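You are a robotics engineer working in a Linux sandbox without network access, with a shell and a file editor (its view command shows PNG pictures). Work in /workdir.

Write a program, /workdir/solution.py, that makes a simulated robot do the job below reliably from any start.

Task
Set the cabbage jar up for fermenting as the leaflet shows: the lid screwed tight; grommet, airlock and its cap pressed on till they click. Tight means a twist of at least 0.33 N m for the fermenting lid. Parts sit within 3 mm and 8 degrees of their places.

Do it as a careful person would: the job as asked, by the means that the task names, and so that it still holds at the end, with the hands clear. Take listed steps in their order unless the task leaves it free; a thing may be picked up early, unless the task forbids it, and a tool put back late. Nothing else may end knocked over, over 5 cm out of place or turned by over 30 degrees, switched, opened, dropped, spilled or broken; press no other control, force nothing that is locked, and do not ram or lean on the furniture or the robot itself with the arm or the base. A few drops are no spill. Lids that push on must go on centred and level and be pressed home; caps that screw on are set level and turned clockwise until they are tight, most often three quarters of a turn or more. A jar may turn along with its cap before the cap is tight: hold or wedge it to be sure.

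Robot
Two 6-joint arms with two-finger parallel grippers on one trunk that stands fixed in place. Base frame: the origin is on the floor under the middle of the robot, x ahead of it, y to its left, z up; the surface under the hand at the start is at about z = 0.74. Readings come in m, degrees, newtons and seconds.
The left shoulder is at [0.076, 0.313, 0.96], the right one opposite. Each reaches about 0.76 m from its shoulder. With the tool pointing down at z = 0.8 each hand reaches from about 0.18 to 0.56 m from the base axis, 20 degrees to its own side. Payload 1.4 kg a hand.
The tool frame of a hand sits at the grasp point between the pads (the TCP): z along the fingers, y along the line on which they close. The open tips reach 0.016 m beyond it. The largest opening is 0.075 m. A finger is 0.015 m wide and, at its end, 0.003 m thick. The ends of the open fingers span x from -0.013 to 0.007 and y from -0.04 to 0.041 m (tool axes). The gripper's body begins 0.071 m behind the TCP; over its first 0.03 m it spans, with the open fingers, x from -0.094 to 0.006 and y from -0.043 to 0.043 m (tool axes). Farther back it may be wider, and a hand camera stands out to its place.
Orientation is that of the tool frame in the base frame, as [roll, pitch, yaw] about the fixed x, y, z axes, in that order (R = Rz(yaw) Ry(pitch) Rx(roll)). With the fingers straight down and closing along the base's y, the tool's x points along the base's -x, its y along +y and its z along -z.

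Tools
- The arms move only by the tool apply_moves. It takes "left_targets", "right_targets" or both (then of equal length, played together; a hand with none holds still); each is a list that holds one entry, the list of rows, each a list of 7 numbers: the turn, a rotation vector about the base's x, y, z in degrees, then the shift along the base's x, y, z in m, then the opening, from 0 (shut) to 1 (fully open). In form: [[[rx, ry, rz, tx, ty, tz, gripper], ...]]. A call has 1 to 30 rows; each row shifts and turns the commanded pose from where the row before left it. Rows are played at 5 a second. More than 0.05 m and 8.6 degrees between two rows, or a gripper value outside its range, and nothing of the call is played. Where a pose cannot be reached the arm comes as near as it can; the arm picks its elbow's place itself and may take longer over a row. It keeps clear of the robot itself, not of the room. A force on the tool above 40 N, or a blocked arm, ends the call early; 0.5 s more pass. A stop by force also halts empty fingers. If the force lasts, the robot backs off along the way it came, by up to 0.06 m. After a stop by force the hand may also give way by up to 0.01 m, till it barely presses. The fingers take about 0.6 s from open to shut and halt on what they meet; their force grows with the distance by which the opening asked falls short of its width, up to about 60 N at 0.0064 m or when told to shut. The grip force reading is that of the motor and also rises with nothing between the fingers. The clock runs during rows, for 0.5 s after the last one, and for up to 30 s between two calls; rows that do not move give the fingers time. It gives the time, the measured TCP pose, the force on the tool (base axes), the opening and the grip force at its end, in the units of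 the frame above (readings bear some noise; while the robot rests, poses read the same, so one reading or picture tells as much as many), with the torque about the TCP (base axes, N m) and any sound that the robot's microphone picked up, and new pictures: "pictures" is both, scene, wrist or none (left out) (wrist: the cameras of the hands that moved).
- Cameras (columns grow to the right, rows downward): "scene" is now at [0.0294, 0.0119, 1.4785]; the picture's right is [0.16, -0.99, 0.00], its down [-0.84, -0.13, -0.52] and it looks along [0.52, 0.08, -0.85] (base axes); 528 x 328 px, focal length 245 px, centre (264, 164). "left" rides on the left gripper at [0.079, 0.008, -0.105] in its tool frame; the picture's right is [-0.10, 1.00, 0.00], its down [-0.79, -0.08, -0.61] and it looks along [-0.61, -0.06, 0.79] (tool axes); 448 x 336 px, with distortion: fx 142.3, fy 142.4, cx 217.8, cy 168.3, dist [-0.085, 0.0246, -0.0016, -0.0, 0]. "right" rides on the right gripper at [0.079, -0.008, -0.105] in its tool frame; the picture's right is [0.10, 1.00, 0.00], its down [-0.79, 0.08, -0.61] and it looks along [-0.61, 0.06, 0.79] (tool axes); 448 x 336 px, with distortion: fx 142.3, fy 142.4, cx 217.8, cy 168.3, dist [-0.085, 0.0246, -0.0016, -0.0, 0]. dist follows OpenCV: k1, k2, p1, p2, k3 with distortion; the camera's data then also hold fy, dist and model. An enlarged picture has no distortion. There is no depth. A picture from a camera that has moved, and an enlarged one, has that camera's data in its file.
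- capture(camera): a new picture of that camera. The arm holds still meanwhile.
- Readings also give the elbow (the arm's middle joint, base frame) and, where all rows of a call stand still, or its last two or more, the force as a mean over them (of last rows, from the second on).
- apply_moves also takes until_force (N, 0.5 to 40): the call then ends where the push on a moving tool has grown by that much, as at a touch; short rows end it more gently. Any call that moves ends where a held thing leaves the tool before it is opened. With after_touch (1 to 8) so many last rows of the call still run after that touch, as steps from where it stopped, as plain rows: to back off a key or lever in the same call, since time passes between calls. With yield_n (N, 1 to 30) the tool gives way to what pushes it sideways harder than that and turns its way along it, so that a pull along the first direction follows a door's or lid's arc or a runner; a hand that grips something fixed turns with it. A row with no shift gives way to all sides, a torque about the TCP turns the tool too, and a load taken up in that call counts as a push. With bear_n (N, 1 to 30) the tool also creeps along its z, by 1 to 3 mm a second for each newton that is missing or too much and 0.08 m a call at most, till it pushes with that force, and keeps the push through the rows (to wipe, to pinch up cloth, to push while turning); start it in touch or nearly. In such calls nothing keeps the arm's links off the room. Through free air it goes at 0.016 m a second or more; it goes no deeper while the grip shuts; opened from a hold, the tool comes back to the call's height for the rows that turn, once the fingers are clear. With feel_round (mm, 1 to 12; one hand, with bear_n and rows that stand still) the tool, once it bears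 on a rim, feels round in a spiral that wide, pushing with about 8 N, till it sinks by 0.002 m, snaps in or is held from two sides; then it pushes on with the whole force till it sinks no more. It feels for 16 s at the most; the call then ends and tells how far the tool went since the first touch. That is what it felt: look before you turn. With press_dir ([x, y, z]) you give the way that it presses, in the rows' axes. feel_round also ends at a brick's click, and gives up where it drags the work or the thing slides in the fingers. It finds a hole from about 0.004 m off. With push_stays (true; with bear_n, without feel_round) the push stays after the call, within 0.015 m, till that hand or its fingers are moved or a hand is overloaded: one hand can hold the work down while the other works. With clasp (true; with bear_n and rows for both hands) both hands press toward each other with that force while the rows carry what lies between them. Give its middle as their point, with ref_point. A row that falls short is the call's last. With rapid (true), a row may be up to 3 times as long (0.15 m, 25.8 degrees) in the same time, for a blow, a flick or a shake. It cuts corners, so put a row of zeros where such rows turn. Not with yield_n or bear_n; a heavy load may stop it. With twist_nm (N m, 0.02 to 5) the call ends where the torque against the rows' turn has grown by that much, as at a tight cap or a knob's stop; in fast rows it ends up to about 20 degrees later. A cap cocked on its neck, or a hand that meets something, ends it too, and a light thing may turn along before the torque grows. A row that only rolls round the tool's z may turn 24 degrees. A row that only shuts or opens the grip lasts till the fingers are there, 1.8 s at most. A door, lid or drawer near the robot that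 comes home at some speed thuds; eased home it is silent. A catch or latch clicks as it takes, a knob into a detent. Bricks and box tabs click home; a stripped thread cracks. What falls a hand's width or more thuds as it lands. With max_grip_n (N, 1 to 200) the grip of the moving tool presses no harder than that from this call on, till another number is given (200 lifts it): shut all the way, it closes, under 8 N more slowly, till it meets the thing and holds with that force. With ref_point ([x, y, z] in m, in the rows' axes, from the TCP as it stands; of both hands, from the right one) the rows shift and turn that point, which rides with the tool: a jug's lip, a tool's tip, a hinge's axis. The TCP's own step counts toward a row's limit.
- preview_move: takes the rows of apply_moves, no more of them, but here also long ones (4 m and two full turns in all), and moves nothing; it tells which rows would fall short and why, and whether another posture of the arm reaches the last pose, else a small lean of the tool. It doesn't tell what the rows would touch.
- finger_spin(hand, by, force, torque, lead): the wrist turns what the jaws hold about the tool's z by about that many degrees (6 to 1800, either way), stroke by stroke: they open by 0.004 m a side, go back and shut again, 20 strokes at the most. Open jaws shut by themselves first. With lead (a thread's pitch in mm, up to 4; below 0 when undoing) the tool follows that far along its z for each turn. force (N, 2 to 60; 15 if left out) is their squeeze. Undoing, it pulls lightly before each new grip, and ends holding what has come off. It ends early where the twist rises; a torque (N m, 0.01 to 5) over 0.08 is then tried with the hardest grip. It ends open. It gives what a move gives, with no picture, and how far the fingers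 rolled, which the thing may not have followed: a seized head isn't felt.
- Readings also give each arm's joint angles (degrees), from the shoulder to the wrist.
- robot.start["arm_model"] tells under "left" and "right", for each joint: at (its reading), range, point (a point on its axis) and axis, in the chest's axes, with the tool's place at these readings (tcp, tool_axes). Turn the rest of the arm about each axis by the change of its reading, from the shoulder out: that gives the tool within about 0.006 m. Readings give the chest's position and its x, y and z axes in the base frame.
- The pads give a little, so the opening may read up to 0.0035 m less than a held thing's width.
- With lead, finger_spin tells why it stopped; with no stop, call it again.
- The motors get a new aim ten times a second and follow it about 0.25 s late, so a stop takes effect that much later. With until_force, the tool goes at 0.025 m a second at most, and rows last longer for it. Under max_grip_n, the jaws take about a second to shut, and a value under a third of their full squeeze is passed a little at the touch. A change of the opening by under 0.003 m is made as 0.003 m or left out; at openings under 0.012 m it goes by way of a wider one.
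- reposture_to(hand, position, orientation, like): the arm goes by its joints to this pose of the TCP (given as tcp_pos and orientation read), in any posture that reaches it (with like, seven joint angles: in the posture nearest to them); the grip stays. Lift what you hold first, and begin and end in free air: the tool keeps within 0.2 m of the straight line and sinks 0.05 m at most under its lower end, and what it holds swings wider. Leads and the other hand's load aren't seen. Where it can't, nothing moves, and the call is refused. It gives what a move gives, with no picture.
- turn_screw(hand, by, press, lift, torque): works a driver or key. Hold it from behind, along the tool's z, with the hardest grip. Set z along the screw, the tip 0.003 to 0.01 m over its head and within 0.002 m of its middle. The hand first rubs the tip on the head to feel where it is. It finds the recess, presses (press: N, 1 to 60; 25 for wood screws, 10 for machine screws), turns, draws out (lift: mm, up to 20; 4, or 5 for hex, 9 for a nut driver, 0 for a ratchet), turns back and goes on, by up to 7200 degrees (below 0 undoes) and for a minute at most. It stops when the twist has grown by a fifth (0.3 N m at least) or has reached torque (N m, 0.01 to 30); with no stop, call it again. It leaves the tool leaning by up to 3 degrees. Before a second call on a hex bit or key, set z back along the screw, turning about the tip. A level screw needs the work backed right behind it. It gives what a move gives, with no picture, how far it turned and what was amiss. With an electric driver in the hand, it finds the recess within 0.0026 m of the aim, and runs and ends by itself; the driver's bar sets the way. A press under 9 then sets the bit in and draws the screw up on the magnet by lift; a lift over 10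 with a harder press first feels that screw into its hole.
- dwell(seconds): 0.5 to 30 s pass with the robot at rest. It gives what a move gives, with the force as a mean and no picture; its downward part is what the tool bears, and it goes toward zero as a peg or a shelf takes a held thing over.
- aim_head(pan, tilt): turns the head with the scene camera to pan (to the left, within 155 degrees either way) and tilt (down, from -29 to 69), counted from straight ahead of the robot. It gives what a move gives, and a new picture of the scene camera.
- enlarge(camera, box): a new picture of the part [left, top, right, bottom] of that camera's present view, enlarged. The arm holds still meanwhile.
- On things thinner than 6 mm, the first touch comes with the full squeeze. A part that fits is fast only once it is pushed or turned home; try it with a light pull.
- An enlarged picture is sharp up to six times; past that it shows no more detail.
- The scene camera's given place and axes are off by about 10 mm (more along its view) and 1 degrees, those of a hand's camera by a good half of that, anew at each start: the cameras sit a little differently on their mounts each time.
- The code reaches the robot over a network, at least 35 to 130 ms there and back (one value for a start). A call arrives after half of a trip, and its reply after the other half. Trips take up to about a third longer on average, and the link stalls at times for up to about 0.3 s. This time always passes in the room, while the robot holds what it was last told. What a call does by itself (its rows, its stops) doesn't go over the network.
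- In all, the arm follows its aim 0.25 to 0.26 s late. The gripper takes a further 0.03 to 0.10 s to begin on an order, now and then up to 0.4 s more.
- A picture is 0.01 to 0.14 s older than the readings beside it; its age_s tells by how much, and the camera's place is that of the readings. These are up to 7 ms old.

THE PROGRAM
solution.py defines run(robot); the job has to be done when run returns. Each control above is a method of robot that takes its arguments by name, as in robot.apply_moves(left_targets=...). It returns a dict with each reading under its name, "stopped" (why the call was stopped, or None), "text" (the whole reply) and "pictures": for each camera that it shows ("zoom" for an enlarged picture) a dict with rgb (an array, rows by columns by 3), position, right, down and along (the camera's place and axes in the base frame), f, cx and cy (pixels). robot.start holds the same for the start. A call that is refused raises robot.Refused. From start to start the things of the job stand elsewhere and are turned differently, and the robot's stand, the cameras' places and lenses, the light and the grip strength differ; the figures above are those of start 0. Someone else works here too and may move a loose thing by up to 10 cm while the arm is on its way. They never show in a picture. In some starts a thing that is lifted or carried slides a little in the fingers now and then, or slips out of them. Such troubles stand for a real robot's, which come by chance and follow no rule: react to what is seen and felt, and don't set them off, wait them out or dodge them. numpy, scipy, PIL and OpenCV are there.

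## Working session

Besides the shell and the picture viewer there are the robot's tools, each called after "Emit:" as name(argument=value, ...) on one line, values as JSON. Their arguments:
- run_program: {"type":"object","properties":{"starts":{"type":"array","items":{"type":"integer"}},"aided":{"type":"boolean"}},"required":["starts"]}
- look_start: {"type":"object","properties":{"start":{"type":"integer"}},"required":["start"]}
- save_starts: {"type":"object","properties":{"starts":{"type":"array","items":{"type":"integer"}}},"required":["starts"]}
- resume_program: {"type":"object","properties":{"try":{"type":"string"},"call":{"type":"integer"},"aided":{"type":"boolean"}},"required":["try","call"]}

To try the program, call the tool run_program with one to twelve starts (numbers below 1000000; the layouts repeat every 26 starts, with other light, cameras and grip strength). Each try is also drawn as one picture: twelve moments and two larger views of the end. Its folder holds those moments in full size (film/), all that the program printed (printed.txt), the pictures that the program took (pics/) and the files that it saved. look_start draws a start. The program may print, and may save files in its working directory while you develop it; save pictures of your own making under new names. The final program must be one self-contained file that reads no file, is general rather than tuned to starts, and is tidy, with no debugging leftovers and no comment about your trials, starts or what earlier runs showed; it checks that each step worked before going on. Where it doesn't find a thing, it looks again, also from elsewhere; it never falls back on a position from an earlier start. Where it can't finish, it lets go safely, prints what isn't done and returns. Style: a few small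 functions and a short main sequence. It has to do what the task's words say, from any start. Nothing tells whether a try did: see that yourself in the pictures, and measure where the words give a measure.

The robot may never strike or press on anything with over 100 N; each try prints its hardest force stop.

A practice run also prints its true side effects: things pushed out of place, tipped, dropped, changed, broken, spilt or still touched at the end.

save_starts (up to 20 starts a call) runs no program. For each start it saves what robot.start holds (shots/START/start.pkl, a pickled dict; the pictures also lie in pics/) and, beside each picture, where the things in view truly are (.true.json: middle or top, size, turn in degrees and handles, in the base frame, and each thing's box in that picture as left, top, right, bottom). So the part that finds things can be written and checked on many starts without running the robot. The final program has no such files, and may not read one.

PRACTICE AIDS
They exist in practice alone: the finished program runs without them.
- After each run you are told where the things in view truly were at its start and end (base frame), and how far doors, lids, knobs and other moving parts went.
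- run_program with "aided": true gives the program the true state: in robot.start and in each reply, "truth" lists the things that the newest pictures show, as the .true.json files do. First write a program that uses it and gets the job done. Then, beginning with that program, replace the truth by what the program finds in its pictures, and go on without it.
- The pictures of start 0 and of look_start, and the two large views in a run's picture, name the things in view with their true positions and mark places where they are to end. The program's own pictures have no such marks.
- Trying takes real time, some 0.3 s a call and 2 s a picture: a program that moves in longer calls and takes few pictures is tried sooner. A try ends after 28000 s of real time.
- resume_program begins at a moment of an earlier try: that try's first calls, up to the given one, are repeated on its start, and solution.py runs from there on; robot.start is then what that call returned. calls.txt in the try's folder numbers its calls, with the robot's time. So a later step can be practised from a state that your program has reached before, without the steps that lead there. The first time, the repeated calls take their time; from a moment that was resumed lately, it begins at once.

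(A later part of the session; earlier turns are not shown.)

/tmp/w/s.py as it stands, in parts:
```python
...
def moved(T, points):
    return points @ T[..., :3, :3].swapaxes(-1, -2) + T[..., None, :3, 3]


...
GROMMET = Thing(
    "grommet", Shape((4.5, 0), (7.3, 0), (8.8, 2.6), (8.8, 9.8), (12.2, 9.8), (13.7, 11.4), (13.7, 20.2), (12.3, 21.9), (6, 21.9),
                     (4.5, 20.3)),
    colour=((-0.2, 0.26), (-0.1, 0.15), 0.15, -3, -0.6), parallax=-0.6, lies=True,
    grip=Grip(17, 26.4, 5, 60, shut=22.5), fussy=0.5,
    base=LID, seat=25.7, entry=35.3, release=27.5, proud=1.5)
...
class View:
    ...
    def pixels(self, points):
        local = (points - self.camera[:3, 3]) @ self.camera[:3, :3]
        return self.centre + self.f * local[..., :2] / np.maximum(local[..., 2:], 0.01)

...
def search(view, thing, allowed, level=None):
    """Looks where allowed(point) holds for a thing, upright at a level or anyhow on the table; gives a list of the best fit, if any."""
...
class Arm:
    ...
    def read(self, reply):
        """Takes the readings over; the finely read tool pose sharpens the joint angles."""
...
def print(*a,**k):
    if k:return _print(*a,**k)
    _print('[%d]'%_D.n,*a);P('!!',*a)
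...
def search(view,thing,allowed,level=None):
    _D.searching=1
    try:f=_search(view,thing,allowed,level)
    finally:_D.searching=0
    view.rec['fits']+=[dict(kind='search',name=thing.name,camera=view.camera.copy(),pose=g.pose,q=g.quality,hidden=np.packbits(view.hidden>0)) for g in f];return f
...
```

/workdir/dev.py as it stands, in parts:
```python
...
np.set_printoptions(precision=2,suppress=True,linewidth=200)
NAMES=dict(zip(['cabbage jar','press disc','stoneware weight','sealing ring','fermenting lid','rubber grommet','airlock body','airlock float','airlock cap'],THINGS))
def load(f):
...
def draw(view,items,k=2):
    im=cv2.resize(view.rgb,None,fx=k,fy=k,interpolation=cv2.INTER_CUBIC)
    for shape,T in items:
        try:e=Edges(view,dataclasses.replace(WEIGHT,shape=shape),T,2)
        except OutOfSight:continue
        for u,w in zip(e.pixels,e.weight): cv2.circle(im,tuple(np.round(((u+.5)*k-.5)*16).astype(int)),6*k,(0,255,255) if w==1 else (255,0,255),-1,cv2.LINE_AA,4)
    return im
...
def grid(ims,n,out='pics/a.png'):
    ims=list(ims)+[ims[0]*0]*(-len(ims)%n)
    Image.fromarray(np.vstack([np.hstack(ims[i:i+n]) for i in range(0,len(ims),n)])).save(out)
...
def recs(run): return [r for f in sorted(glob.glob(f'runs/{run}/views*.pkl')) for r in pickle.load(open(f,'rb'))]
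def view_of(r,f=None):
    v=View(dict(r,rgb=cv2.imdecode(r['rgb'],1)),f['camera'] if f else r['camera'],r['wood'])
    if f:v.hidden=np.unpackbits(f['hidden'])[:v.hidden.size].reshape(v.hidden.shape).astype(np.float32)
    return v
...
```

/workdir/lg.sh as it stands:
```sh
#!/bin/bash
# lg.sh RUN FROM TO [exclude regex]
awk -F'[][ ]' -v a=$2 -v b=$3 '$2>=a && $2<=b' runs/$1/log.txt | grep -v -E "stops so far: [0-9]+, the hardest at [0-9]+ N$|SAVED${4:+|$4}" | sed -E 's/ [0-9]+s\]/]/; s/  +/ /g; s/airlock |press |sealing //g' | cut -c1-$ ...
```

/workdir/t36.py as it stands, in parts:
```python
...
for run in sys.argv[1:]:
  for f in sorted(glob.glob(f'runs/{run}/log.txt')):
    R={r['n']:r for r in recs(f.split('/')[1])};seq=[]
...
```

```bash
cd /workdir; cat > t50.py <<'E'
import glob,re,numpy as np
for f in sorted(glob.glob('runs/0[34]*_start*/log.txt')):
    if f[5:8]<'034':continue
    o={}
    for l in open(f):
        m=re.search(r'## (.*?) disc \[(.*?)\].*weight \[(.*?)\].*jar \[(.*?)\]',l)
        if m:o[m[1].split()[-1]]=(np.array(m[3].split(),float).astype(int).tolist(),np.round(np.array(m[4].split(','),float)[:2]*1000).astype(int).tolist())
    if 'grommet' in o and 'ring' in o:print(f[5:16],*['%s'%(o[k][0],) for k in('ring','lid','grommet','cap') if k in o],'jar shift',np.subtract(o['grommet'][1],o['lid'][1]))
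E
python t50.py | tr -d ','; W=150 ./lg.sh 042_start68 285 396 'see |grasp'
```

```text
034_start12 [0 -1] [0 -1] [0 -1] [0 -1] jar shift [-1  3]
034_start14 [1 0] [1 0] [0 -1] jar shift [0 1]
034_start2/ [-1 0] [-1 0] [-1 1] [-1 0] jar shift [-3 -1]
034_start3/ [0 -1] [0 -1] [-1 0] [-1 -1] jar shift [-17 -23]
034_start4/ [-1 1] [-1 1] [-1 2] jar shift [-3  0]
034_start6/ [1 0] [1 0] [1 0] [1 0] jar shift [0 1]
034_start7/ [-1 1] [-1 1] [-1 0] [-1 0] jar shift [0 3]
034_start8/ [0 0] [0 0] [0 -1] jar shift [-1 -2]
035_start0/ [0 -1] [1 0] [0 -1] [0 0] jar shift [0 2]
035_start1/ [-1 -1] [-1 -1] [-1 0] [-1 0] jar shift [-1  2]
035_start10 [0 0] [0 0] [0 0] [0 0] jar shift [ -7 -13]
035_start11 [1 -2] [1 -2] [0 0] [0 0] jar shift [ -3 -22]
035_start13 [0 1] [0 1] [0 1] [-1 -1] jar shift [ 0 -1]
035_start15 [-1 1] [-1 1] [0 1] [0 1] jar shift [-1 -2]
035_start34 [2 0] [2 0] [2 0] [2 -1] jar shift [ 1 -7]
035_start4/ [0 0] [0 0] [1 1] [1 2] jar shift [-2  1]
035_start40 [0 -1] [0 -1] [0 -2] [1 -2] jar shift [-1  0]
035_start9/ [1 -1] [2 -1] [0 -1] [0 -1] jar shift [-1  3]
037_start16 [-1 0] [-1 0] [-1 1] [-1 1] jar shift [-1 -1]
037_start17 [0 0] [0 0] [-1 0] [0 0] jar shift [0 1]
037_start18 [1 0] [1 0] [1 1] [1 1] jar shift [2 1]
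037_start21 [-1 -2] [-1 -2] [2 -1] [2 0] jar shift [-2  2]
037_start24 [1 -1] [1 -1] [1 -1] jar shift [ 2 -4]
037_start25 [-1 0] [-1 0] [0 1] [0 1] jar shift [ 0 -2]
041_start31 [0 -1] [0 -1] [0 0] [0 0] jar shift [-1  1]
041_start37 [-1 -1] [-1 -1] [-1 -2] [-1 -2] jar shift [0 0]
041_start42 [0 1] [0 1] [1 0] [1 0] jar shift [2 6]
041_start43 [-1 -1] [-1 1] [1 1] [2 0] jar shift [ 4 -2]
041_start44 [1 0] [1 0] [0 0] [0 0] jar shift [-2 -1]
041_start45 [1 -1] [1 -1] [1 -1] [1 -1] jar shift [0 0]
041_start50 [0 1] [0 1] [-1 1] [-1 1] jar shift [1 1]
041_start51 [1 0] [1 0] [1 0] [1 0] jar shift [-1  3]
041_start66 [1 -1] [1 -1] [1 -1] [1 -1] jar shift [0 0]
042_start31 [0 -1] [0 -1] [-1 0] jar shift [0 0]
042_start43 [0 1] [-1 1] [0 1] [0 1] jar shift [0 1]
042_start44 [1 -2] [1 -2] [0 -1] [0 -1] jar shift [-3 -5]
042_start48 [1 2] [0 1] [1 4] [1 3] jar shift [-1  0]
042_start50 [2 -1] [2 -1] [1 -1] [1 -1] jar shift [ 0 -2]
042_start66 [1 0] [1 0] [0 0] jar shift [0 1]
042_start68 [-1 0] [-1 0] [-4 2] jar shift [-5  7]
042_start69 [0 0] [0 0] [-1 0] [-1 0] jar shift [-2 -3]
042_start70 [0 0] [0 0] [-1 2] [-1 2] jar shift [-19 -31]
042_start76 [1 -1] [1 -1] [0 -1] [0 -1] jar shift [ 1 -4]
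[287] sight lid q 0.81 0.81 moved [-0.7 1.2 1.0] 0.4 deg tilt 1.4
[290] sight lid q 0.64 0.64 0.73 0.79 moved [ 0.2 -0.0 -0.2] 0.2 deg tilt 0.4 off [ -2.0 -3.2 172.3] TRUE rel [-3.0 -1.0] foot 172 tilt 0
[294] sight lid q 0.64 0.65 0.80 0.64 moved [ 0.1 0.1 -0.1] 0.1 deg tilt 2.8 off [ 1.5 -3.1 158.6] TRUE rel [ 0.0 -1.0] foot 159 tilt 3
[297] sight lid q 0.65 0.65 0.84 0.75 moved [-0.0 -0.0 0.0] 0.1 deg tilt 1.0 off [ 0.8 -3.6 150.1] TRUE rel [-1.0 -2.0] foot 151 tilt 1
[308] push 0 f [0.5, 1.1, 0.8] t [-0.01, 0.21, 0.04] z 173.8 q5 -6 gap 40.8
[309] sight lid q 0.66 0.65 moved [-0.3 0.0 0.5] 0.8 deg tilt 0.5
[310] push 0 f [1.0, 1.2, -0.2] t [0.01, 0.18, 0.02] z 174.1 q5 -6 gap 40.8
[310] let go lid [ -0.5 -1.2 134.2] TRUE rel [0.0 0.0] foot 135 tilt 0
[320] seated lid 1.3 [ -1.2 0.5 135.0] tilt 0.7 TRUE rel [0.0 0.0] foot 135 tilt 0
[330] push 12 f [0.4, -1.7, 7.6] t [0.4, 0.01, 0.03] z 174.1 q5 50 gap 40.6
[331] push 12 f [-0.8, -2.1, 11.7] t [-0.04, -0.52, 0.09] z 175.0 q5 -39 gap 40.6
[331] let go lid [ -3.8 1.8 135.3] TRUE rel [0.0 0.0] foot 133 tilt 0
[344] push 12 f [0.8, -2.7, 7.7] t [0.44, -0.01, -0.05] z 172.9 q5 50 gap 40.1
[345] push 12 f [-2.2, -1.6, 10.5] t [0.2, -0.54, 0.05] z 173.8 q5 -39 gap 40.1
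[345] let go lid [ 0.1 2.1 133.7] TRUE rel [1.0 0.0] foot 132 tilt 1
[358] push 12 f [1.3, -2.8, 9.2] t [0.49, -0.02, 0.0] z 172.1 q5 49 gap 41.0
[359] push 12 f [0.6, -1.9, 10.0] t [-0.09, -0.61, 0.11] z 173.2 q5 -40 gap 41.0
[359] let go lid [ -0.5 3.7 132.7] TRUE rel [2.0 0.0] foot 131 tilt 1
[372] push 12 f [0.1, 0.0, 7.1] t [0.08, 0.06, 0.05] z 170.6 q5 50 gap 41.3
[373] >> apply_moves stopped in row 19 (left hand): the torque grew by the amount asked; the commanded pose is now the measured one
[374] let go lid [ 0.2 1.8 132.6] TRUE rel [1.0 0.0] foot 129 tilt 1
[389] push 28 f [2.8, 0.9, 20.8] t [0.1, 0.26, -0.01] z 165.5 q5 -16 gap 40.8
[390] push 28 f [2.0, -1.8, 20.4] t [0.38, 0.5, 0.58] z 165.4 q5 -14 gap 40.8
[391] push 28 f [2.1, -1.1, 22.5] t [0.25, 0.47, 0.62] z 165.2 q5 -12 gap 40.8
[392] push 28 f [2.4, 0.0, 21.2] t [0.18, 0.31, 0.64] z 165.2 q5 -10 gap 40.8
[393] push 28 f [0.8, -1.3, 21.8] t [0.23, 0.43, 0.69] z 164.9 q5 -8 gap 40.8
[393] let go lid [ -2.4 -3.0 126.0] TRUE rel [0.0 0.0] foot 128 tilt 0
[396] ## grommet disc [-3.0 1.0] foot 100 tilt 0 weight [-4.0 2.0] foot 104 tilt 0 jar [0.258, -0.002, 0.811]
```

```bash
cd /workdir; cat > t51.py <<'E'
from dev import *
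import re,sys
for run in sys.argv[1:]:
    L=open(f'runs/{run}/log.txt').read();a,b=(int(re.search(r'\[(\d+) \d+s\] ## '+k,L)[1]) for k in('lid','grommet'));last=None;out=[]
    for r in recs(run):
        if a<r['n']<b+10:
            t=r['truth'];j=np.array(t['cabbage jar']['centre'][:2]);s=(np.round(j*1000).astype(int).tolist(),np.round((t['stoneware weight']['centre'][:2]-j)*1000).astype(int).tolist(),int(t['cabbage jar']['yaw']),int((t['stoneware weight']['yaw']-t['cabbage jar']['yaw'])%360))
            if s!=last:out.append('%d:%s'%(r['n'],s));last=s
    print(run,re.findall(r'\[(\d+) \d+s\] let go lid',L));print(' '.join(out).replace(',',''))
E
python t51.py 042_start68 042_start48 037_start21 042_start70
```

```text
042_start68 ['310', '331', '345', '359', '374', '393']
265:([263 -9] [-1 0] 179 12) 309:([262 -9] [-1 1] 179 12) 338:([262 -8] [0 0] 178 13) 352:([262 -7] [1 1] 177 12) 366:([261 -1] [-5 1] 169 12) 382:([261 1] [-4 1] 167 13) 401:([258 -2] [-4 2] 161 12)
042_start48 ['457', '477', '492', '507', '521', '538']
421:([257 -7] [0 1] 157 294) 456:([257 -7] [-1 2] 158 293) 466:([256 -7] [0 2] 158 293) 499:([256 -7] [0 3] 158 293) 529:([256 -6] [1 3] 157 294) 546:([256 -7] [1 4] 157 293)
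037_start21 ['275', '295', '308', '321', '335', '350']
244:([254 2] [-1 -2] -145 132) 274:([253 2] [0 -1] -145 132) 283:([253 2] [2 -1] -145 132) 314:([254 2] [1 -1] -145 132) 327:([254 2] [1 0] -145 132) 342:([252 4] [2 0] -148 132) 358:([252 4] [2 -1] -149 133)
042_start70 ['342', '361', '376', '391', '407', '428', '444', '465', '483', '506', '522', '541']
274:([253 -4] [0 0] -120 67) 341:([253 -4] [-1 0] -120 67) 383:([253 -4] [-1 1] -120 67) 415:([253 -4] [-1 1] -121 68) 436:([248 -13] [-1 1] -134 67) 473:([240 -23] [-1 2] -151 67) 514:([231 -34] [0 2] -170 68) 530:([234 -35] [0 2] -174 68) 549:([234 -35] [-1 2] -174 67)
```

```bash
cd /workdir; sed -n 357,363p runs/042_start68/calls.txt | tr '\n' ' '; cat > exp/rel.py <<'E'
RAMP=()
def show(tag,r):
    t={x['name']:x for x in r.get('truth',[])}
    print(tag,[(n[:4],t[n]['centre'],t[n]['tilt']) for n in('cabbage jar','stoneware weight','press disc','fermenting lid') if n in t],r['left_width'],r['left_finger_force'])
def run(robot):
    r=robot.start
    def peek(tag):
        q=robot.capture(camera='scene');q={**r,**q};show(tag,q)
    peek('start')
    r=robot.reposture_to(hand='left',position=r['left_tcp_pos'],orientation=r['left_orientation'],like=r['left_joint angles']);peek('reset')
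    for f in RAMP:
        r=robot.apply_moves(left_targets=[[[0]*7]*6],pictures='none',max_grip_n=f);peek(f)
    r=robot.apply_moves(left_targets=[[[0]*6+[50/75]]*6],pictures='none',max_grip_n=200);peek('open')
E
cp exp/rel.py solution.py
```

```text
357 609.0 s apply_moves 358 610.6 s apply_moves 359 617.6 s apply_moves 360 618.4 s reposture_to 361 620.4 s apply_moves 362 622.6 s apply_moves 363 622.7 s preview_move 
```

Emit:
resume_program(try="042_start68", call=359, aided=true)

```text
start 68: the program ran to its end; ended at 621 s after 5 calls; force stops 0; side effects: none; picture: runs/043_start68/film.png
truly, at the start (base frame, m): cabbage jar middle [0.481, 0.09, 0.811], turned -152.0 degrees; press disc middle [0.497, 0.225, 0.768], turned -90.0 degrees; stoneware weight middle [0.571, 0.215, 0.764], turned -121.0 degrees; sealing ring middle [0.497, 0.31, 0.76], turned -90.0 degrees; airlock float middle [0.537, -0.091, 0.766], turned 178.0 degrees; fermenting lid middle [0.596, 0.333, 0.766], turned -38.0 degrees; rubber grommet middle [0.647, -0.121, 0.759], turned -62.0 degrees; airlock body middle [0.447, -0.028, 0.766], turned -66.0 degrees; airlock cap middle [0.441, -0.147, 0.752], turned -52.0 degrees; black hose plug middle [0.488, 0.583, 0.756], turned -37.0 degrees; airlock board middle [0.552, -0.07, 0.753], turned -90.0 degrees; black hose plug middle [0.488, 0.621, 0.756], turned 36.0 degrees; green hose plug middle [0.488, -0.363, 0.756], turned 10.0 degrees; yellow hose plug middle [0.488, 0.659, 0.756], turned -13.0 degrees; green hose plug middle [0.488, -0.401, 0.756], turned -15.0 degrees; yellow hose plug middle [0.488, 0.697, 0.756], turned 13.0 degrees
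truly, at the end (base frame, m): cabbage jar middle [0.261, -0.001, 0.811], turned 169.0 degrees; press disc middle [0.259, 0.0, 0.86], turned -147.0 degrees; airlock float middle [0.537, -0.091, 0.766], turned 178.0 degrees; fermenting lid middle [0.261, -0.001, 0.888], turned -35.0 degrees; rubber grommet middle [0.647, -0.121, 0.759], turned -62.0 degrees; airlock body middle [0.447, -0.028, 0.766], turned -66.0 degrees; airlock cap middle [0.441, -0.147, 0.752], turned -52.0 degrees; green hose plug middle [0.488, -0.401, 0.756], turned -15.0 degrees; red hose plug middle [0.488, -0.441, 0.756], turned 5.0 degrees; green hose plug middle [0.488, -0.363, 0.756], turned 10.0 degrees; red hose plug middle [0.488, -0.479, 0.756], turned -19.0 degrees; airlock board middle [0.552, -0.07, 0.753], turned -90.0 degrees; long hose board middle [0.602, -0.46, 0.744], turned -90.0 degrees; green hose middle [0.626, -0.381, 0.752]; red hose middle [0.626, -0.461, 0.752]; jar weight board middle [0.552, 0.27, 0.748], turned -90.0 degrees
start [('cabb', [0.262, -0.002, 0.812], 1), ('pres', [0.265, -0.001, 0.861], 1), ('ferm', [0.264, -0.002, 0.889], 1)] 0.041 26.9
reset [('cabb', [0.263, -0.001, 0.812], 1), ('pres', [0.265, -0.001, 0.861], 1), ('ferm', [0.264, -0.002, 0.889], 1)] 0.041 26.7
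open [('cabb', [0.261, -0.001, 0.811], 0), ('pres', [0.259, 0.0, 0.86], 0), ('ferm', [0.261, -0.001, 0.888], 0)] 0.0499 0.1
```

```bash
cd /workdir; sed 's/^RAMP=()/RAMP=(12,6,3,1.5,1)/' exp/rel.py > solution.py
```

```text
(no output)
```

Emit:
resume_program(try="042_start68", call=359, aided=true)

```text
start 68: the program ran to its end; ended at 630 s after 15 calls; force stops 0; side effects: none; picture: runs/044_start68/film.png
truly, at the start (base frame, m): cabbage jar middle [0.481, 0.09, 0.811], turned -152.0 degrees; press disc middle [0.497, 0.225, 0.768], turned -90.0 degrees; stoneware weight middle [0.571, 0.215, 0.764], turned -121.0 degrees; sealing ring middle [0.497, 0.31, 0.76], turned -90.0 degrees; airlock float middle [0.537, -0.091, 0.766], turned 178.0 degrees; fermenting lid middle [0.596, 0.333, 0.766], turned -38.0 degrees; rubber grommet middle [0.647, -0.121, 0.759], turned -62.0 degrees; airlock body middle [0.447, -0.028, 0.766], turned -66.0 degrees; airlock cap middle [0.441, -0.147, 0.752], turned -52.0 degrees; black hose plug middle [0.488, 0.583, 0.756], turned -37.0 degrees; airlock board middle [0.552, -0.07, 0.753], turned -90.0 degrees; black hose plug middle [0.488, 0.621, 0.756], turned 36.0 degrees; green hose plug middle [0.488, -0.363, 0.756], turned 10.0 degrees; yellow hose plug middle [0.488, 0.659, 0.756], turned -13.0 degrees; green hose plug middle [0.488, -0.401, 0.756], turned -15.0 degrees; yellow hose plug middle [0.488, 0.697, 0.756], turned 13.0 degrees
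truly, at the end (base frame, m): cabbage jar middle [0.261, -0.001, 0.811], turned 169.0 degrees; stoneware weight middle [0.264, 0.0, 0.86], turned -179.0 degrees; airlock float middle [0.537, -0.091, 0.766], turned 178.0 degrees; fermenting lid middle [0.261, -0.001, 0.888], turned -34.0 degrees; rubber grommet middle [0.647, -0.121, 0.759], turned -62.0 degrees; airlock body middle [0.447, -0.028, 0.766], turned -66.0 degrees; airlock cap middle [0.441, -0.147, 0.752], turned -52.0 degrees; green hose plug middle [0.488, -0.401, 0.756], turned -15.0 degrees; red hose plug middle [0.488, -0.441, 0.756], turned 5.0 degrees; green hose plug middle [0.488, -0.363, 0.756], turned 10.0 degrees; red hose plug middle [0.488, -0.479, 0.756], turned -19.0 degrees; airlock board middle [0.552, -0.07, 0.753], turned -90.0 degrees; long hose board middle [0.602, -0.46, 0.744], turned -90.0 degrees; green hose middle [0.626, -0.381, 0.752]; red hose middle [0.626, -0.461, 0.752]; jar weight board middle [0.552, 0.27, 0.748], turned -90.0 degrees
start [('cabb', [0.262, -0.002, 0.812], 1), ('ston', [0.265, -0.001, 0.862], 1), ('ferm', [0.264, -0.002, 0.889], 1)] 0.041 26.9
reset [('cabb', [0.263, -0.001, 0.812], 1), ('ston', [0.265, -0.001, 0.862], 1), ('ferm', [0.264, -0.002, 0.889], 1)] 0.041 26.7
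12 [('cabb', [0.263, -0.001, 0.812], 1), ('ston', [0.265, -0.001, 0.862], 1), ('ferm', [0.264, -0.002, 0.889], 1)] 0.0413 12.7
6 [('cabb', [0.262, -0.002, 0.812], 1), ('ston', [0.265, -0.001, 0.861], 1), ('ferm', [0.264, -0.002, 0.888], 1)] 0.0413 7.1
3 [('cabb', [0.262, -0.002, 0.812], 1), ('ston', [0.265, -0.001, 0.861], 1), ('ferm', [0.264, -0.002, 0.888], 1)] 0.0415 7.1
1.5 [('cabb', [0.262, -0.002, 0.812], 1), ('ston', [0.265, -0.001, 0.861], 1), ('ferm', [0.264, -0.002, 0.888], 1)] 0.0415 5.9
1 [('cabb', [0.262, -0.002, 0.812], 1), ('ston', [0.265, -0.001, 0.861], 1), ('ferm', [0.264, -0.002, 0.888], 1)] 0.0415 5.0
open [('cabb', [0.261, -0.001, 0.811], 0), ('ston', [0.264, 0.0, 0.86], 0), ('ferm', [0.261, -0.001, 0.888], 0)] 0.0497 0.1
```

```bash
cd /workdir; W=150 ./lg.sh 042_start76 400 500 'see |barred' | head -40; cat > t52.py <<'E'
import glob,re
for f in sorted(glob.glob('runs/0[34]*_start*/log.txt')):
    if f[5:8]<'035':continue
    L=open(f).read().split('\n');out=[]
    for i,l in enumerate(L):
        m=re.search(r'route grommet (\w)\w+ tilt (\S+) grip \S+ (\S+) q \[\s*(\S+)\s+(\S+)',l)
        if m:
            s=' '.join(L[i+1:i+9]);t=re.search(r'tilt \S+/(\d+)',s);g=re.search(r'grommet gap (\S+)',s);mv=re.search(r'moved \[(.*?)\]',s)
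            out.append('(%s/%s g%s [%s]%s)'%(m[2],t and t[1],g and g[1],mv and ' '.join('%.0f'%float(x) for x in mv[1].split()),' SLIP' if re.search('left the tool|slipped',s) else ''))
    print(f[5:16],*out)
E
python t52.py
```

```text
[400] route grommet left tilt 32 grip 17 5 q [ 11.9 70.4 52.1 43.3 67.9 109.8] spare None 8.0s
[414] >> apply_moves stopped in row 2 (left hand): the held thing left the tool; the commanded pose is now the measured one
[415] grasp left grommet gap 22.4
[416] MOVED rubber grommet [0.599, 0.07, 0.752] [0.59, 0.137, 0.753]
[417] !! grommet: the grommet has slipped
[424] push 0 f [0.4, 0.2, 0.7] t [0.0, 0.06, 0.02] z 23.8 q5 76 gap 22.8
[425] push 2 f [1.6, -2.3, -0.4] t [0.03, 0.01, -0.02] z 23.8 q5 77 gap 22.8
[442] route grommet left tilt 60 grip 17 5 q [ 30.0 73.8 46.2 56.3 118.9 -105.1] spare [-0.0 -0.2 1.0] 14.4s
[454] >> apply_moves stopped in row 3 (left hand): the held thing left the tool; the commanded pose is now the measured one
[455] grasp left grommet gap 23.2
[456] >> apply_moves stopped in row 2 (left hand): the held thing left the tool; the commanded pose is now the measured one
[457] >> reposture_to stopped (left hand): the held thing left the tool; the commanded pose is now the measured one
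[457] !! grommet: stopped in row 2 (left hand): the held thing left the tool; the commanded pose is now the measured one
[458] MOVED rubber grommet [0.592, 0.138, 0.753] [0.591, 0.139, 0.761]
[458] >> apply_moves stopped in row 5 (left hand): the held thing left the tool; the commanded pose is now the measured one
[459] MOVED rubber grommet [0.591, 0.139, 0.761] [0.593, 0.142, 0.753]
[459] >> reposture_to stopped (left hand): the held thing left the tool; the commanded pose is now the measured one
[459] !! grommet: stopped in row 5 (left hand): the held thing left the tool; the commanded pose is now the measured one
[461] sight grommet q 0.38 0.34 moved [-2.4 1.8 -0.1] 3.5 deg tilt 87.5
[464] push 0 f [0.1, -0.2, 0.5] t [0.04, -0.01, 0.03] z 22.2 q5 -100 gap 22.0
[465] push 2 f [-0.5, -0.8, 3.6] t [-0.02, 0.01, 0.0] z 17.8 q5 -100 gap 22.0
[482] route grommet left tilt -30 grip 17 5 q [ 20.0 65.1 54.2 45.3 113.4 67.6] spare [0.0 0.0 1.0] 20.4s
[491] >> apply_moves stopped in row 2 (left hand): the held thing left the tool; the commanded pose is now the measured one
[492] grasp left grommet gap 23.2
[493] >> apply_moves stopped in row 3 (left hand): the held thing left the tool; the commanded pose is now the measured one
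[494] !! grommet: stopped in row 3 (left hand): the held thing left the tool; the commanded pose is now the measured one
[496] sight grommet q 0.82 0.87 moved [-2.8 -0.2 4.1] 1.1 deg tilt 58.4
[499] MOVED rubber grommet [0.294, 0.183, 0.779] [0.292, 0.184, 0.752]
[499] push 0 f [-0.7, 0.3, 4.4] t [0.01, 0.0, -0.02] z 34.9 q5 12 gap 23.2
[500] push 2 f [-3.0, 0.6, 4.0] t [0.01, 0.0, 0.03] z 34.1 q5 12 gap 23.2
035_start0/ (24/0 g23.8 [-5 -0 5] SLIP)
035_start1/ (24/0 g23.8 [-3 0 6])
035_start10 (8/0 g23.7 [-6 -0 3] SLIP) (-45/90 g23.7 [-1 0 3])
035_start11 (0/0 g23.4 [-4 0 5])
035_start13 (8/0 g23.7 [-3 0 5])
035_start15 (0/0 g23.5 [-4 0 4])
035_start34 (16/6 g19.9 [None] SLIP) (0/0 g21.8 [-2 1 5] SLIP)
035_start4/ (0/0 g23.5 [-2 0 3] SLIP) (32/59 g23.5 [-2 -0 4] SLIP) (32/59 g20.7 [-3 -1 5] SLIP)
035_start40 (8/0 g23.0 [-5 0 5] SLIP)
035_start9/ (8/0 g23.5 [-2 0 5])
037_start16 (32/0 g23.6 [-4 0 3]) (0/0 g23.8 [-4 0 4])
037_start17 (0/0 g23.5 [-2 0 3])
037_start18 (24/0 g22.1 [-4 0 6] SLIP)
037_start21 (8/0 g23.8 [-4 0 3] SLIP)
037_start24 (32/59 g23.7 [-3 -1 2] SLIP)
037_start25 (8/0 g23.8 [-4 0 4] SLIP)
041_start31 (8/0 g24.0 [-3 0 5] SLIP)
041_start37 (0/0 g24.1 [-3 0 1])
041_start42 (32/0 g23.8 [-3 0 3] SLIP)
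041_start43 (0/0 g23.1 [-2 0 3])
041_start44 (24/0 g23.7 [-4 0 4])
041_start45 (40/0 g55.1 [-4 0 4]) (32/0 g24.0 [-4 0 4])
041_start48
041_start50 (32/59 g23.1 [-3 -0 4] SLIP) (8/0 g22.1 [-4 -0 5] SLIP)
041_start51 (8/0 g23.6 [-3 0 3])
041_start66 (8/0 g23.8 [-4 0 5])
042_start31 (8/0 g23.5 [-3 0 4])
042_start43 (8/0 g23.7 [-4 0 3])
042_start44 (24/0 g22.9 [-6 0 3])
042_start48 (8/0 g23.2 [-3 0 6])
042_start50 (32/59 g22.8 [-1 -0 5])
042_start66 (8/0 g23.6 [-4 0 4] SLIP)
042_start68 (32/0 g22.1 [None] SLIP)
042_start69 (8/0 g23.8 [-4 0 5] SLIP)
042_start70 (24/0 g23.2 [-2 1 5])
042_start76 (32/59 g22.4 [None] SLIP) (60/90 g23.2 [None] SLIP) (-30/59 g23.2 [-3 -0 4] SLIP) (8/0 g23.6 [-2 -0 3] SLIP)
```

```bash
cd /workdir; cat > t53.py <<'E'
from dev import *
ims=[]
for run in('042_start44','042_start68','042_start76','042_start43'):
    R=[r for r in recs(run) if r['side']!='scene' and any(f['name']=='grommet' for f in r['fits'])]
    for r in R[2:4]:
        f=max([f for f in r['fits'] if f['name']=='grommet'],key=lambda f:f['q']);v=view_of(r,f);t=r['truth']['rubber grommet']
        c=moved(f['pose'],GROMMET.shape.middle[None])[0]
        print(run,r['n'],r['held'],'err in tool axes',r['tool'][:3,:3].T@(c-t['centre'])*1000,'in tool',moved(inv(r['tool']),c[None])[0]*1000,t['size'])
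        import dataclasses
        sh=GROMMET.shape;im=draw(v,[(sh,f['pose'])],3);u=(v.pixels(c)*3).astype(int);im=np.pad(im,((200,200),(200,200),(0,0)))[u[1]:u[1]+400,u[0]:u[0]+400];ims.append(cv2.resize(im,(280,280),interpolation=cv2.INTER_AREA))
grid(ims,4)
E
python t53.py; awk '$1>=414 && $1<=420' runs/042_start68/lags.txt | cut -d' ' -f1,10-27;  awk '$1>=406 && $1<=414' runs/042_start76/lags.txt | cut -d' ' -f1,10-27
```

```text
042_start44 401 None err in tool axes [ 4.79 -7.57 -1.89] in tool [ 8.88 -0.55 33.42] [0.028, 0.027, 0.022]
042_start44 410 grommet err in tool axes [ 0.94 -6.2  -1.84] in tool [-0.53  0.23 19.82] [0.028, 0.027, 0.022]
042_start68 416 None err in tool axes [-0.06 -8.07  0.79] in tool [12.36  2.84 31.98] [0.028, 0.027, 0.022]
042_start68 422 grommet err in tool axes [-13.37  18.26 -36.73] in tool [19.27  1.19 26.39] [0.028, 0.027, 0.022]
042_start76 406 None err in tool axes [ 6.69 -3.29  6.15] in tool [-4.08  7.49 37.27] [0.028, 0.027, 0.022]
042_start76 417 grommet err in tool axes [84.74 -7.04  7.09] in tool [ 3.99  0.72 20.44] [0.028, 0.027, 0.022]
042_start43 442 None err in tool axes [10.71 -8.16  0.82] in tool [ 2.98  1.02 35.66] [0.028, 0.027, 0.022]
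042_start43 448 grommet err in tool axes [ 5.67 -7.22  2.25] in tool [-0.34  0.28 19.94] [0.028, 0.027, 0.022]
415 -0.50 1.57 3.37 -4.81 -0.74 -1.10 -0.62 1.60 3.34 -4.64 -0.60 -1.11 -0.21 2.05 0.56 -1.48 -0.95 -0.71
417 0.16 1.28 1.67 -3.09 -0.38 -0.31 0.27 1.31 2.19 -3.34 -0.45 -0.47 0.20 2.03 0.03 -1.19 -0.83 -0.56
418 0.00 -0.20 -0.11 -0.10 0.60 0.54 -0.07 -0.27 0.05 -0.52 0.35 0.39 0.05 -0.95 -2.41 -0.85 1.21 0.79
407 0.48 1.69 2.07 -3.92 0.13 -0.07 0.66 1.20 2.69 -4.51 0.19 0.06 0.26 1.84 0.55 -1.18 0.91 -1.02
408 -0.12 0.21 0.00 0.00 0.15 0.15 -0.27 0.07 -0.05 -0.45 0.25 0.33 -0.25 1.83 -0.08 -0.20 0.87 0.81
409 0.10 0.18 0.00 0.51 -0.28 -0.13 0.27 0.28 -0.11 0.09 -0.09 0.08 0.17 1.69 -0.02 0.47 -1.13 -1.23
410 -0.11 0.00 0.00 0.49 0.00 0.00 -0.31 -0.03 -0.02 -0.02 0.01 0.01 -0.13 0.02 -0.10 0.86 -0.09 -0.18
411 0.12 0.00 0.00 0.54 -0.27 -0.32 0.29 0.03 -0.10 0.21 0.01 -0.22 0.09 -0.04 -0.03 1.04 -1.36 -1.26
412 -0.10 0.00 0.00 0.45 0.00 0.00 -0.27 -0.05 0.10 0.22 -0.01 -0.15 -0.05 0.05 -0.23 1.17 -0.19 -0.07
413 0.10 0.00 0.00 0.14 -0.24 0.00 0.22 -0.01 -0.00 0.20 -0.33 -0.01 0.06 0.00 -0.12 1.04 -1.18 -0.21
```

View /workdir/pics/a.png

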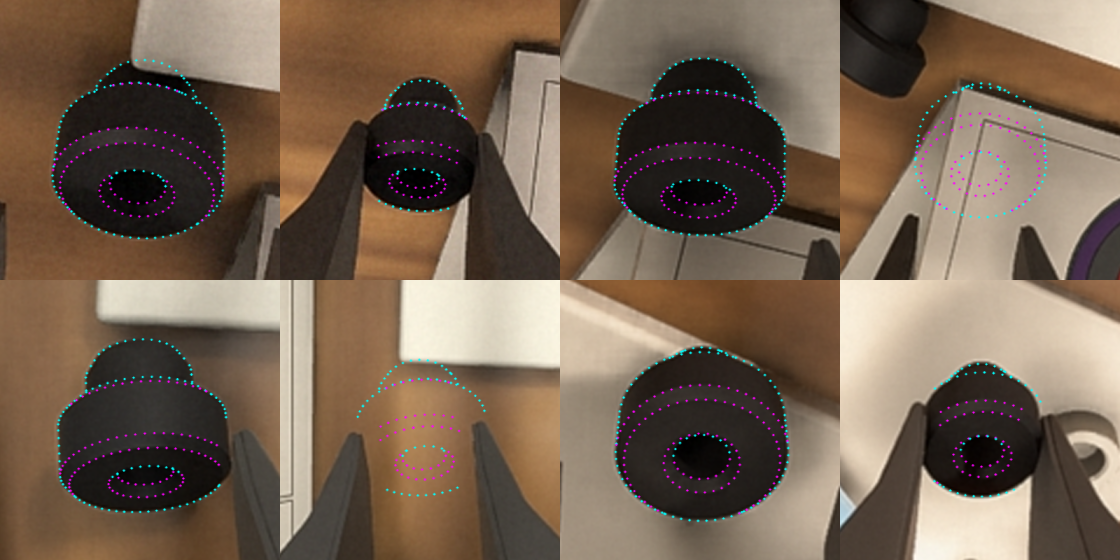

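```bash
cd /workdir; cat > t54.py <<'E'
import glob,re,numpy as np,collections
np.set_printoptions(precision=1,suppress=True)
D=collections.defaultdict(list)
for f in sorted(glob.glob('runs/0[34]*_start*/log.txt')):
    if f[5:8]<'037':continue
    prev=''
    for l in open(f):
        m=re.search(r'sight (\D+) q .*moved \[(.*?)\]',l)
        if m and 'grasp' in prev:D[m[1]].append(np.array(m[2].split(),float))
        if '>>' not in l and 'MOVED' not in l:prev=l
for k,v in D.items():print(k,len(v),np.median(v,0),np.std(v,0))
E
python t54.py; python t36.py '04[12]*' 2>&1 | tail -12; sed -n 76,152p geo.py | grep -n -A12 "def __init__"
```

```text
press disc 26 [-1.2  0.   0.6] [0.9 1.1 0.6]
weight 42 [-1.1 -0.1  1.2] [0.8 1.4 0.8]
sealing ring 33 [0.  0.5 0.3] [3.3 1.1 1. ]
lid 30 [-0.9  0.   0.4] [0.8 1.  1.7]
grommet 25 [-3.5  0.3  3.6] [0.9 0.3 1.1]
airlock body 36 [-0.1  0.  -0.2] [1.1 0.9 2.1]
airlock float 60 [-0.7  0.2  0.2] [1.3 0.9 1.2]
airlock cap 33 [-0.8  0.1 -0.3] [1.  0.5 1.6]
disc 20 out side up: median [1.52 0.78 1.35] mean [1.54 0.67 1.09] sd [1.01 1.12 1.02]
weight 34 out side up: median [ 0.56  0.16 -0.05] mean [ 0.86  0.33 -0.23] sd [1.42 1.09 2.12]
ring 23 out side up: median [ 0.94 -0.05  0.10] mean [ 1.21  0.09 -0.13] sd [1.17 0.65 0.94]
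lid 22 out side up: median [1.71 0.49 0.25] mean [1.70 0.56 0.19] sd [1.05 0.95 0.82]
grommet 18 out side up: median [-1.30 -0.27  0.55] mean [-1.22 -0.17  0.70] sd [0.61 0.55 0.77]
body 19 out side up: median [ 1.67  0.12 -1.10] mean [ 1.35  0.03 -1.58] sd [1.70 1.12 1.95]
float 21 out side up: median [ 1.62  0.05 -1.20] mean [ 1.63  0.09 -1.40] sd [1.17 0.58 0.94]
cap 15 out side up: median [-0.69 -0.16 -0.20] mean [-0.47 -0.04 -1.07] sd [0.82 0.82 4.55]
19:    def __init__(self, *outline):
20-        self.outline = np.array(outline) * MM
21-        self.radius, self.height = self.outline.max(0)
22-        self.middle = UP * (self.height + self.outline[:, 1].min()) / 2
23-        along = unit(np.roll(self.outline, -1, 0) - self.outline)
24-        self.normals = np.c_[along[:, 1], -along[:, 0]]
25-        solid = np.zeros((int(self.height / self.GRID) + 2 * self.BORDER, int(self.radius / self.GRID) + self.BORDER), np.uint8)
26-        cv2.fillPoly(solid, [np.round(self.outline / self.GRID + [0, self.BORDER]).astype(np.int32)], 1)
27-        self.field = (cv2.distanceTransform(1 - solid, cv2.DIST_L2, 5) - cv2.distanceTransform(solid, cv2.DIST_L2, 5)) * self.GRID
28-        angle = np.linspace(0, 2 * np.pi, 25)
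29-        r, z = self.outline[:, :1], self.outline[:, 1:]
30-        self.mesh = np.stack([r * np.cos(angle), r * np.sin(angle), z + 0 * angle], -1)
31-        self.points = self.mesh[:, :-1:2].reshape(-1, 3)
```

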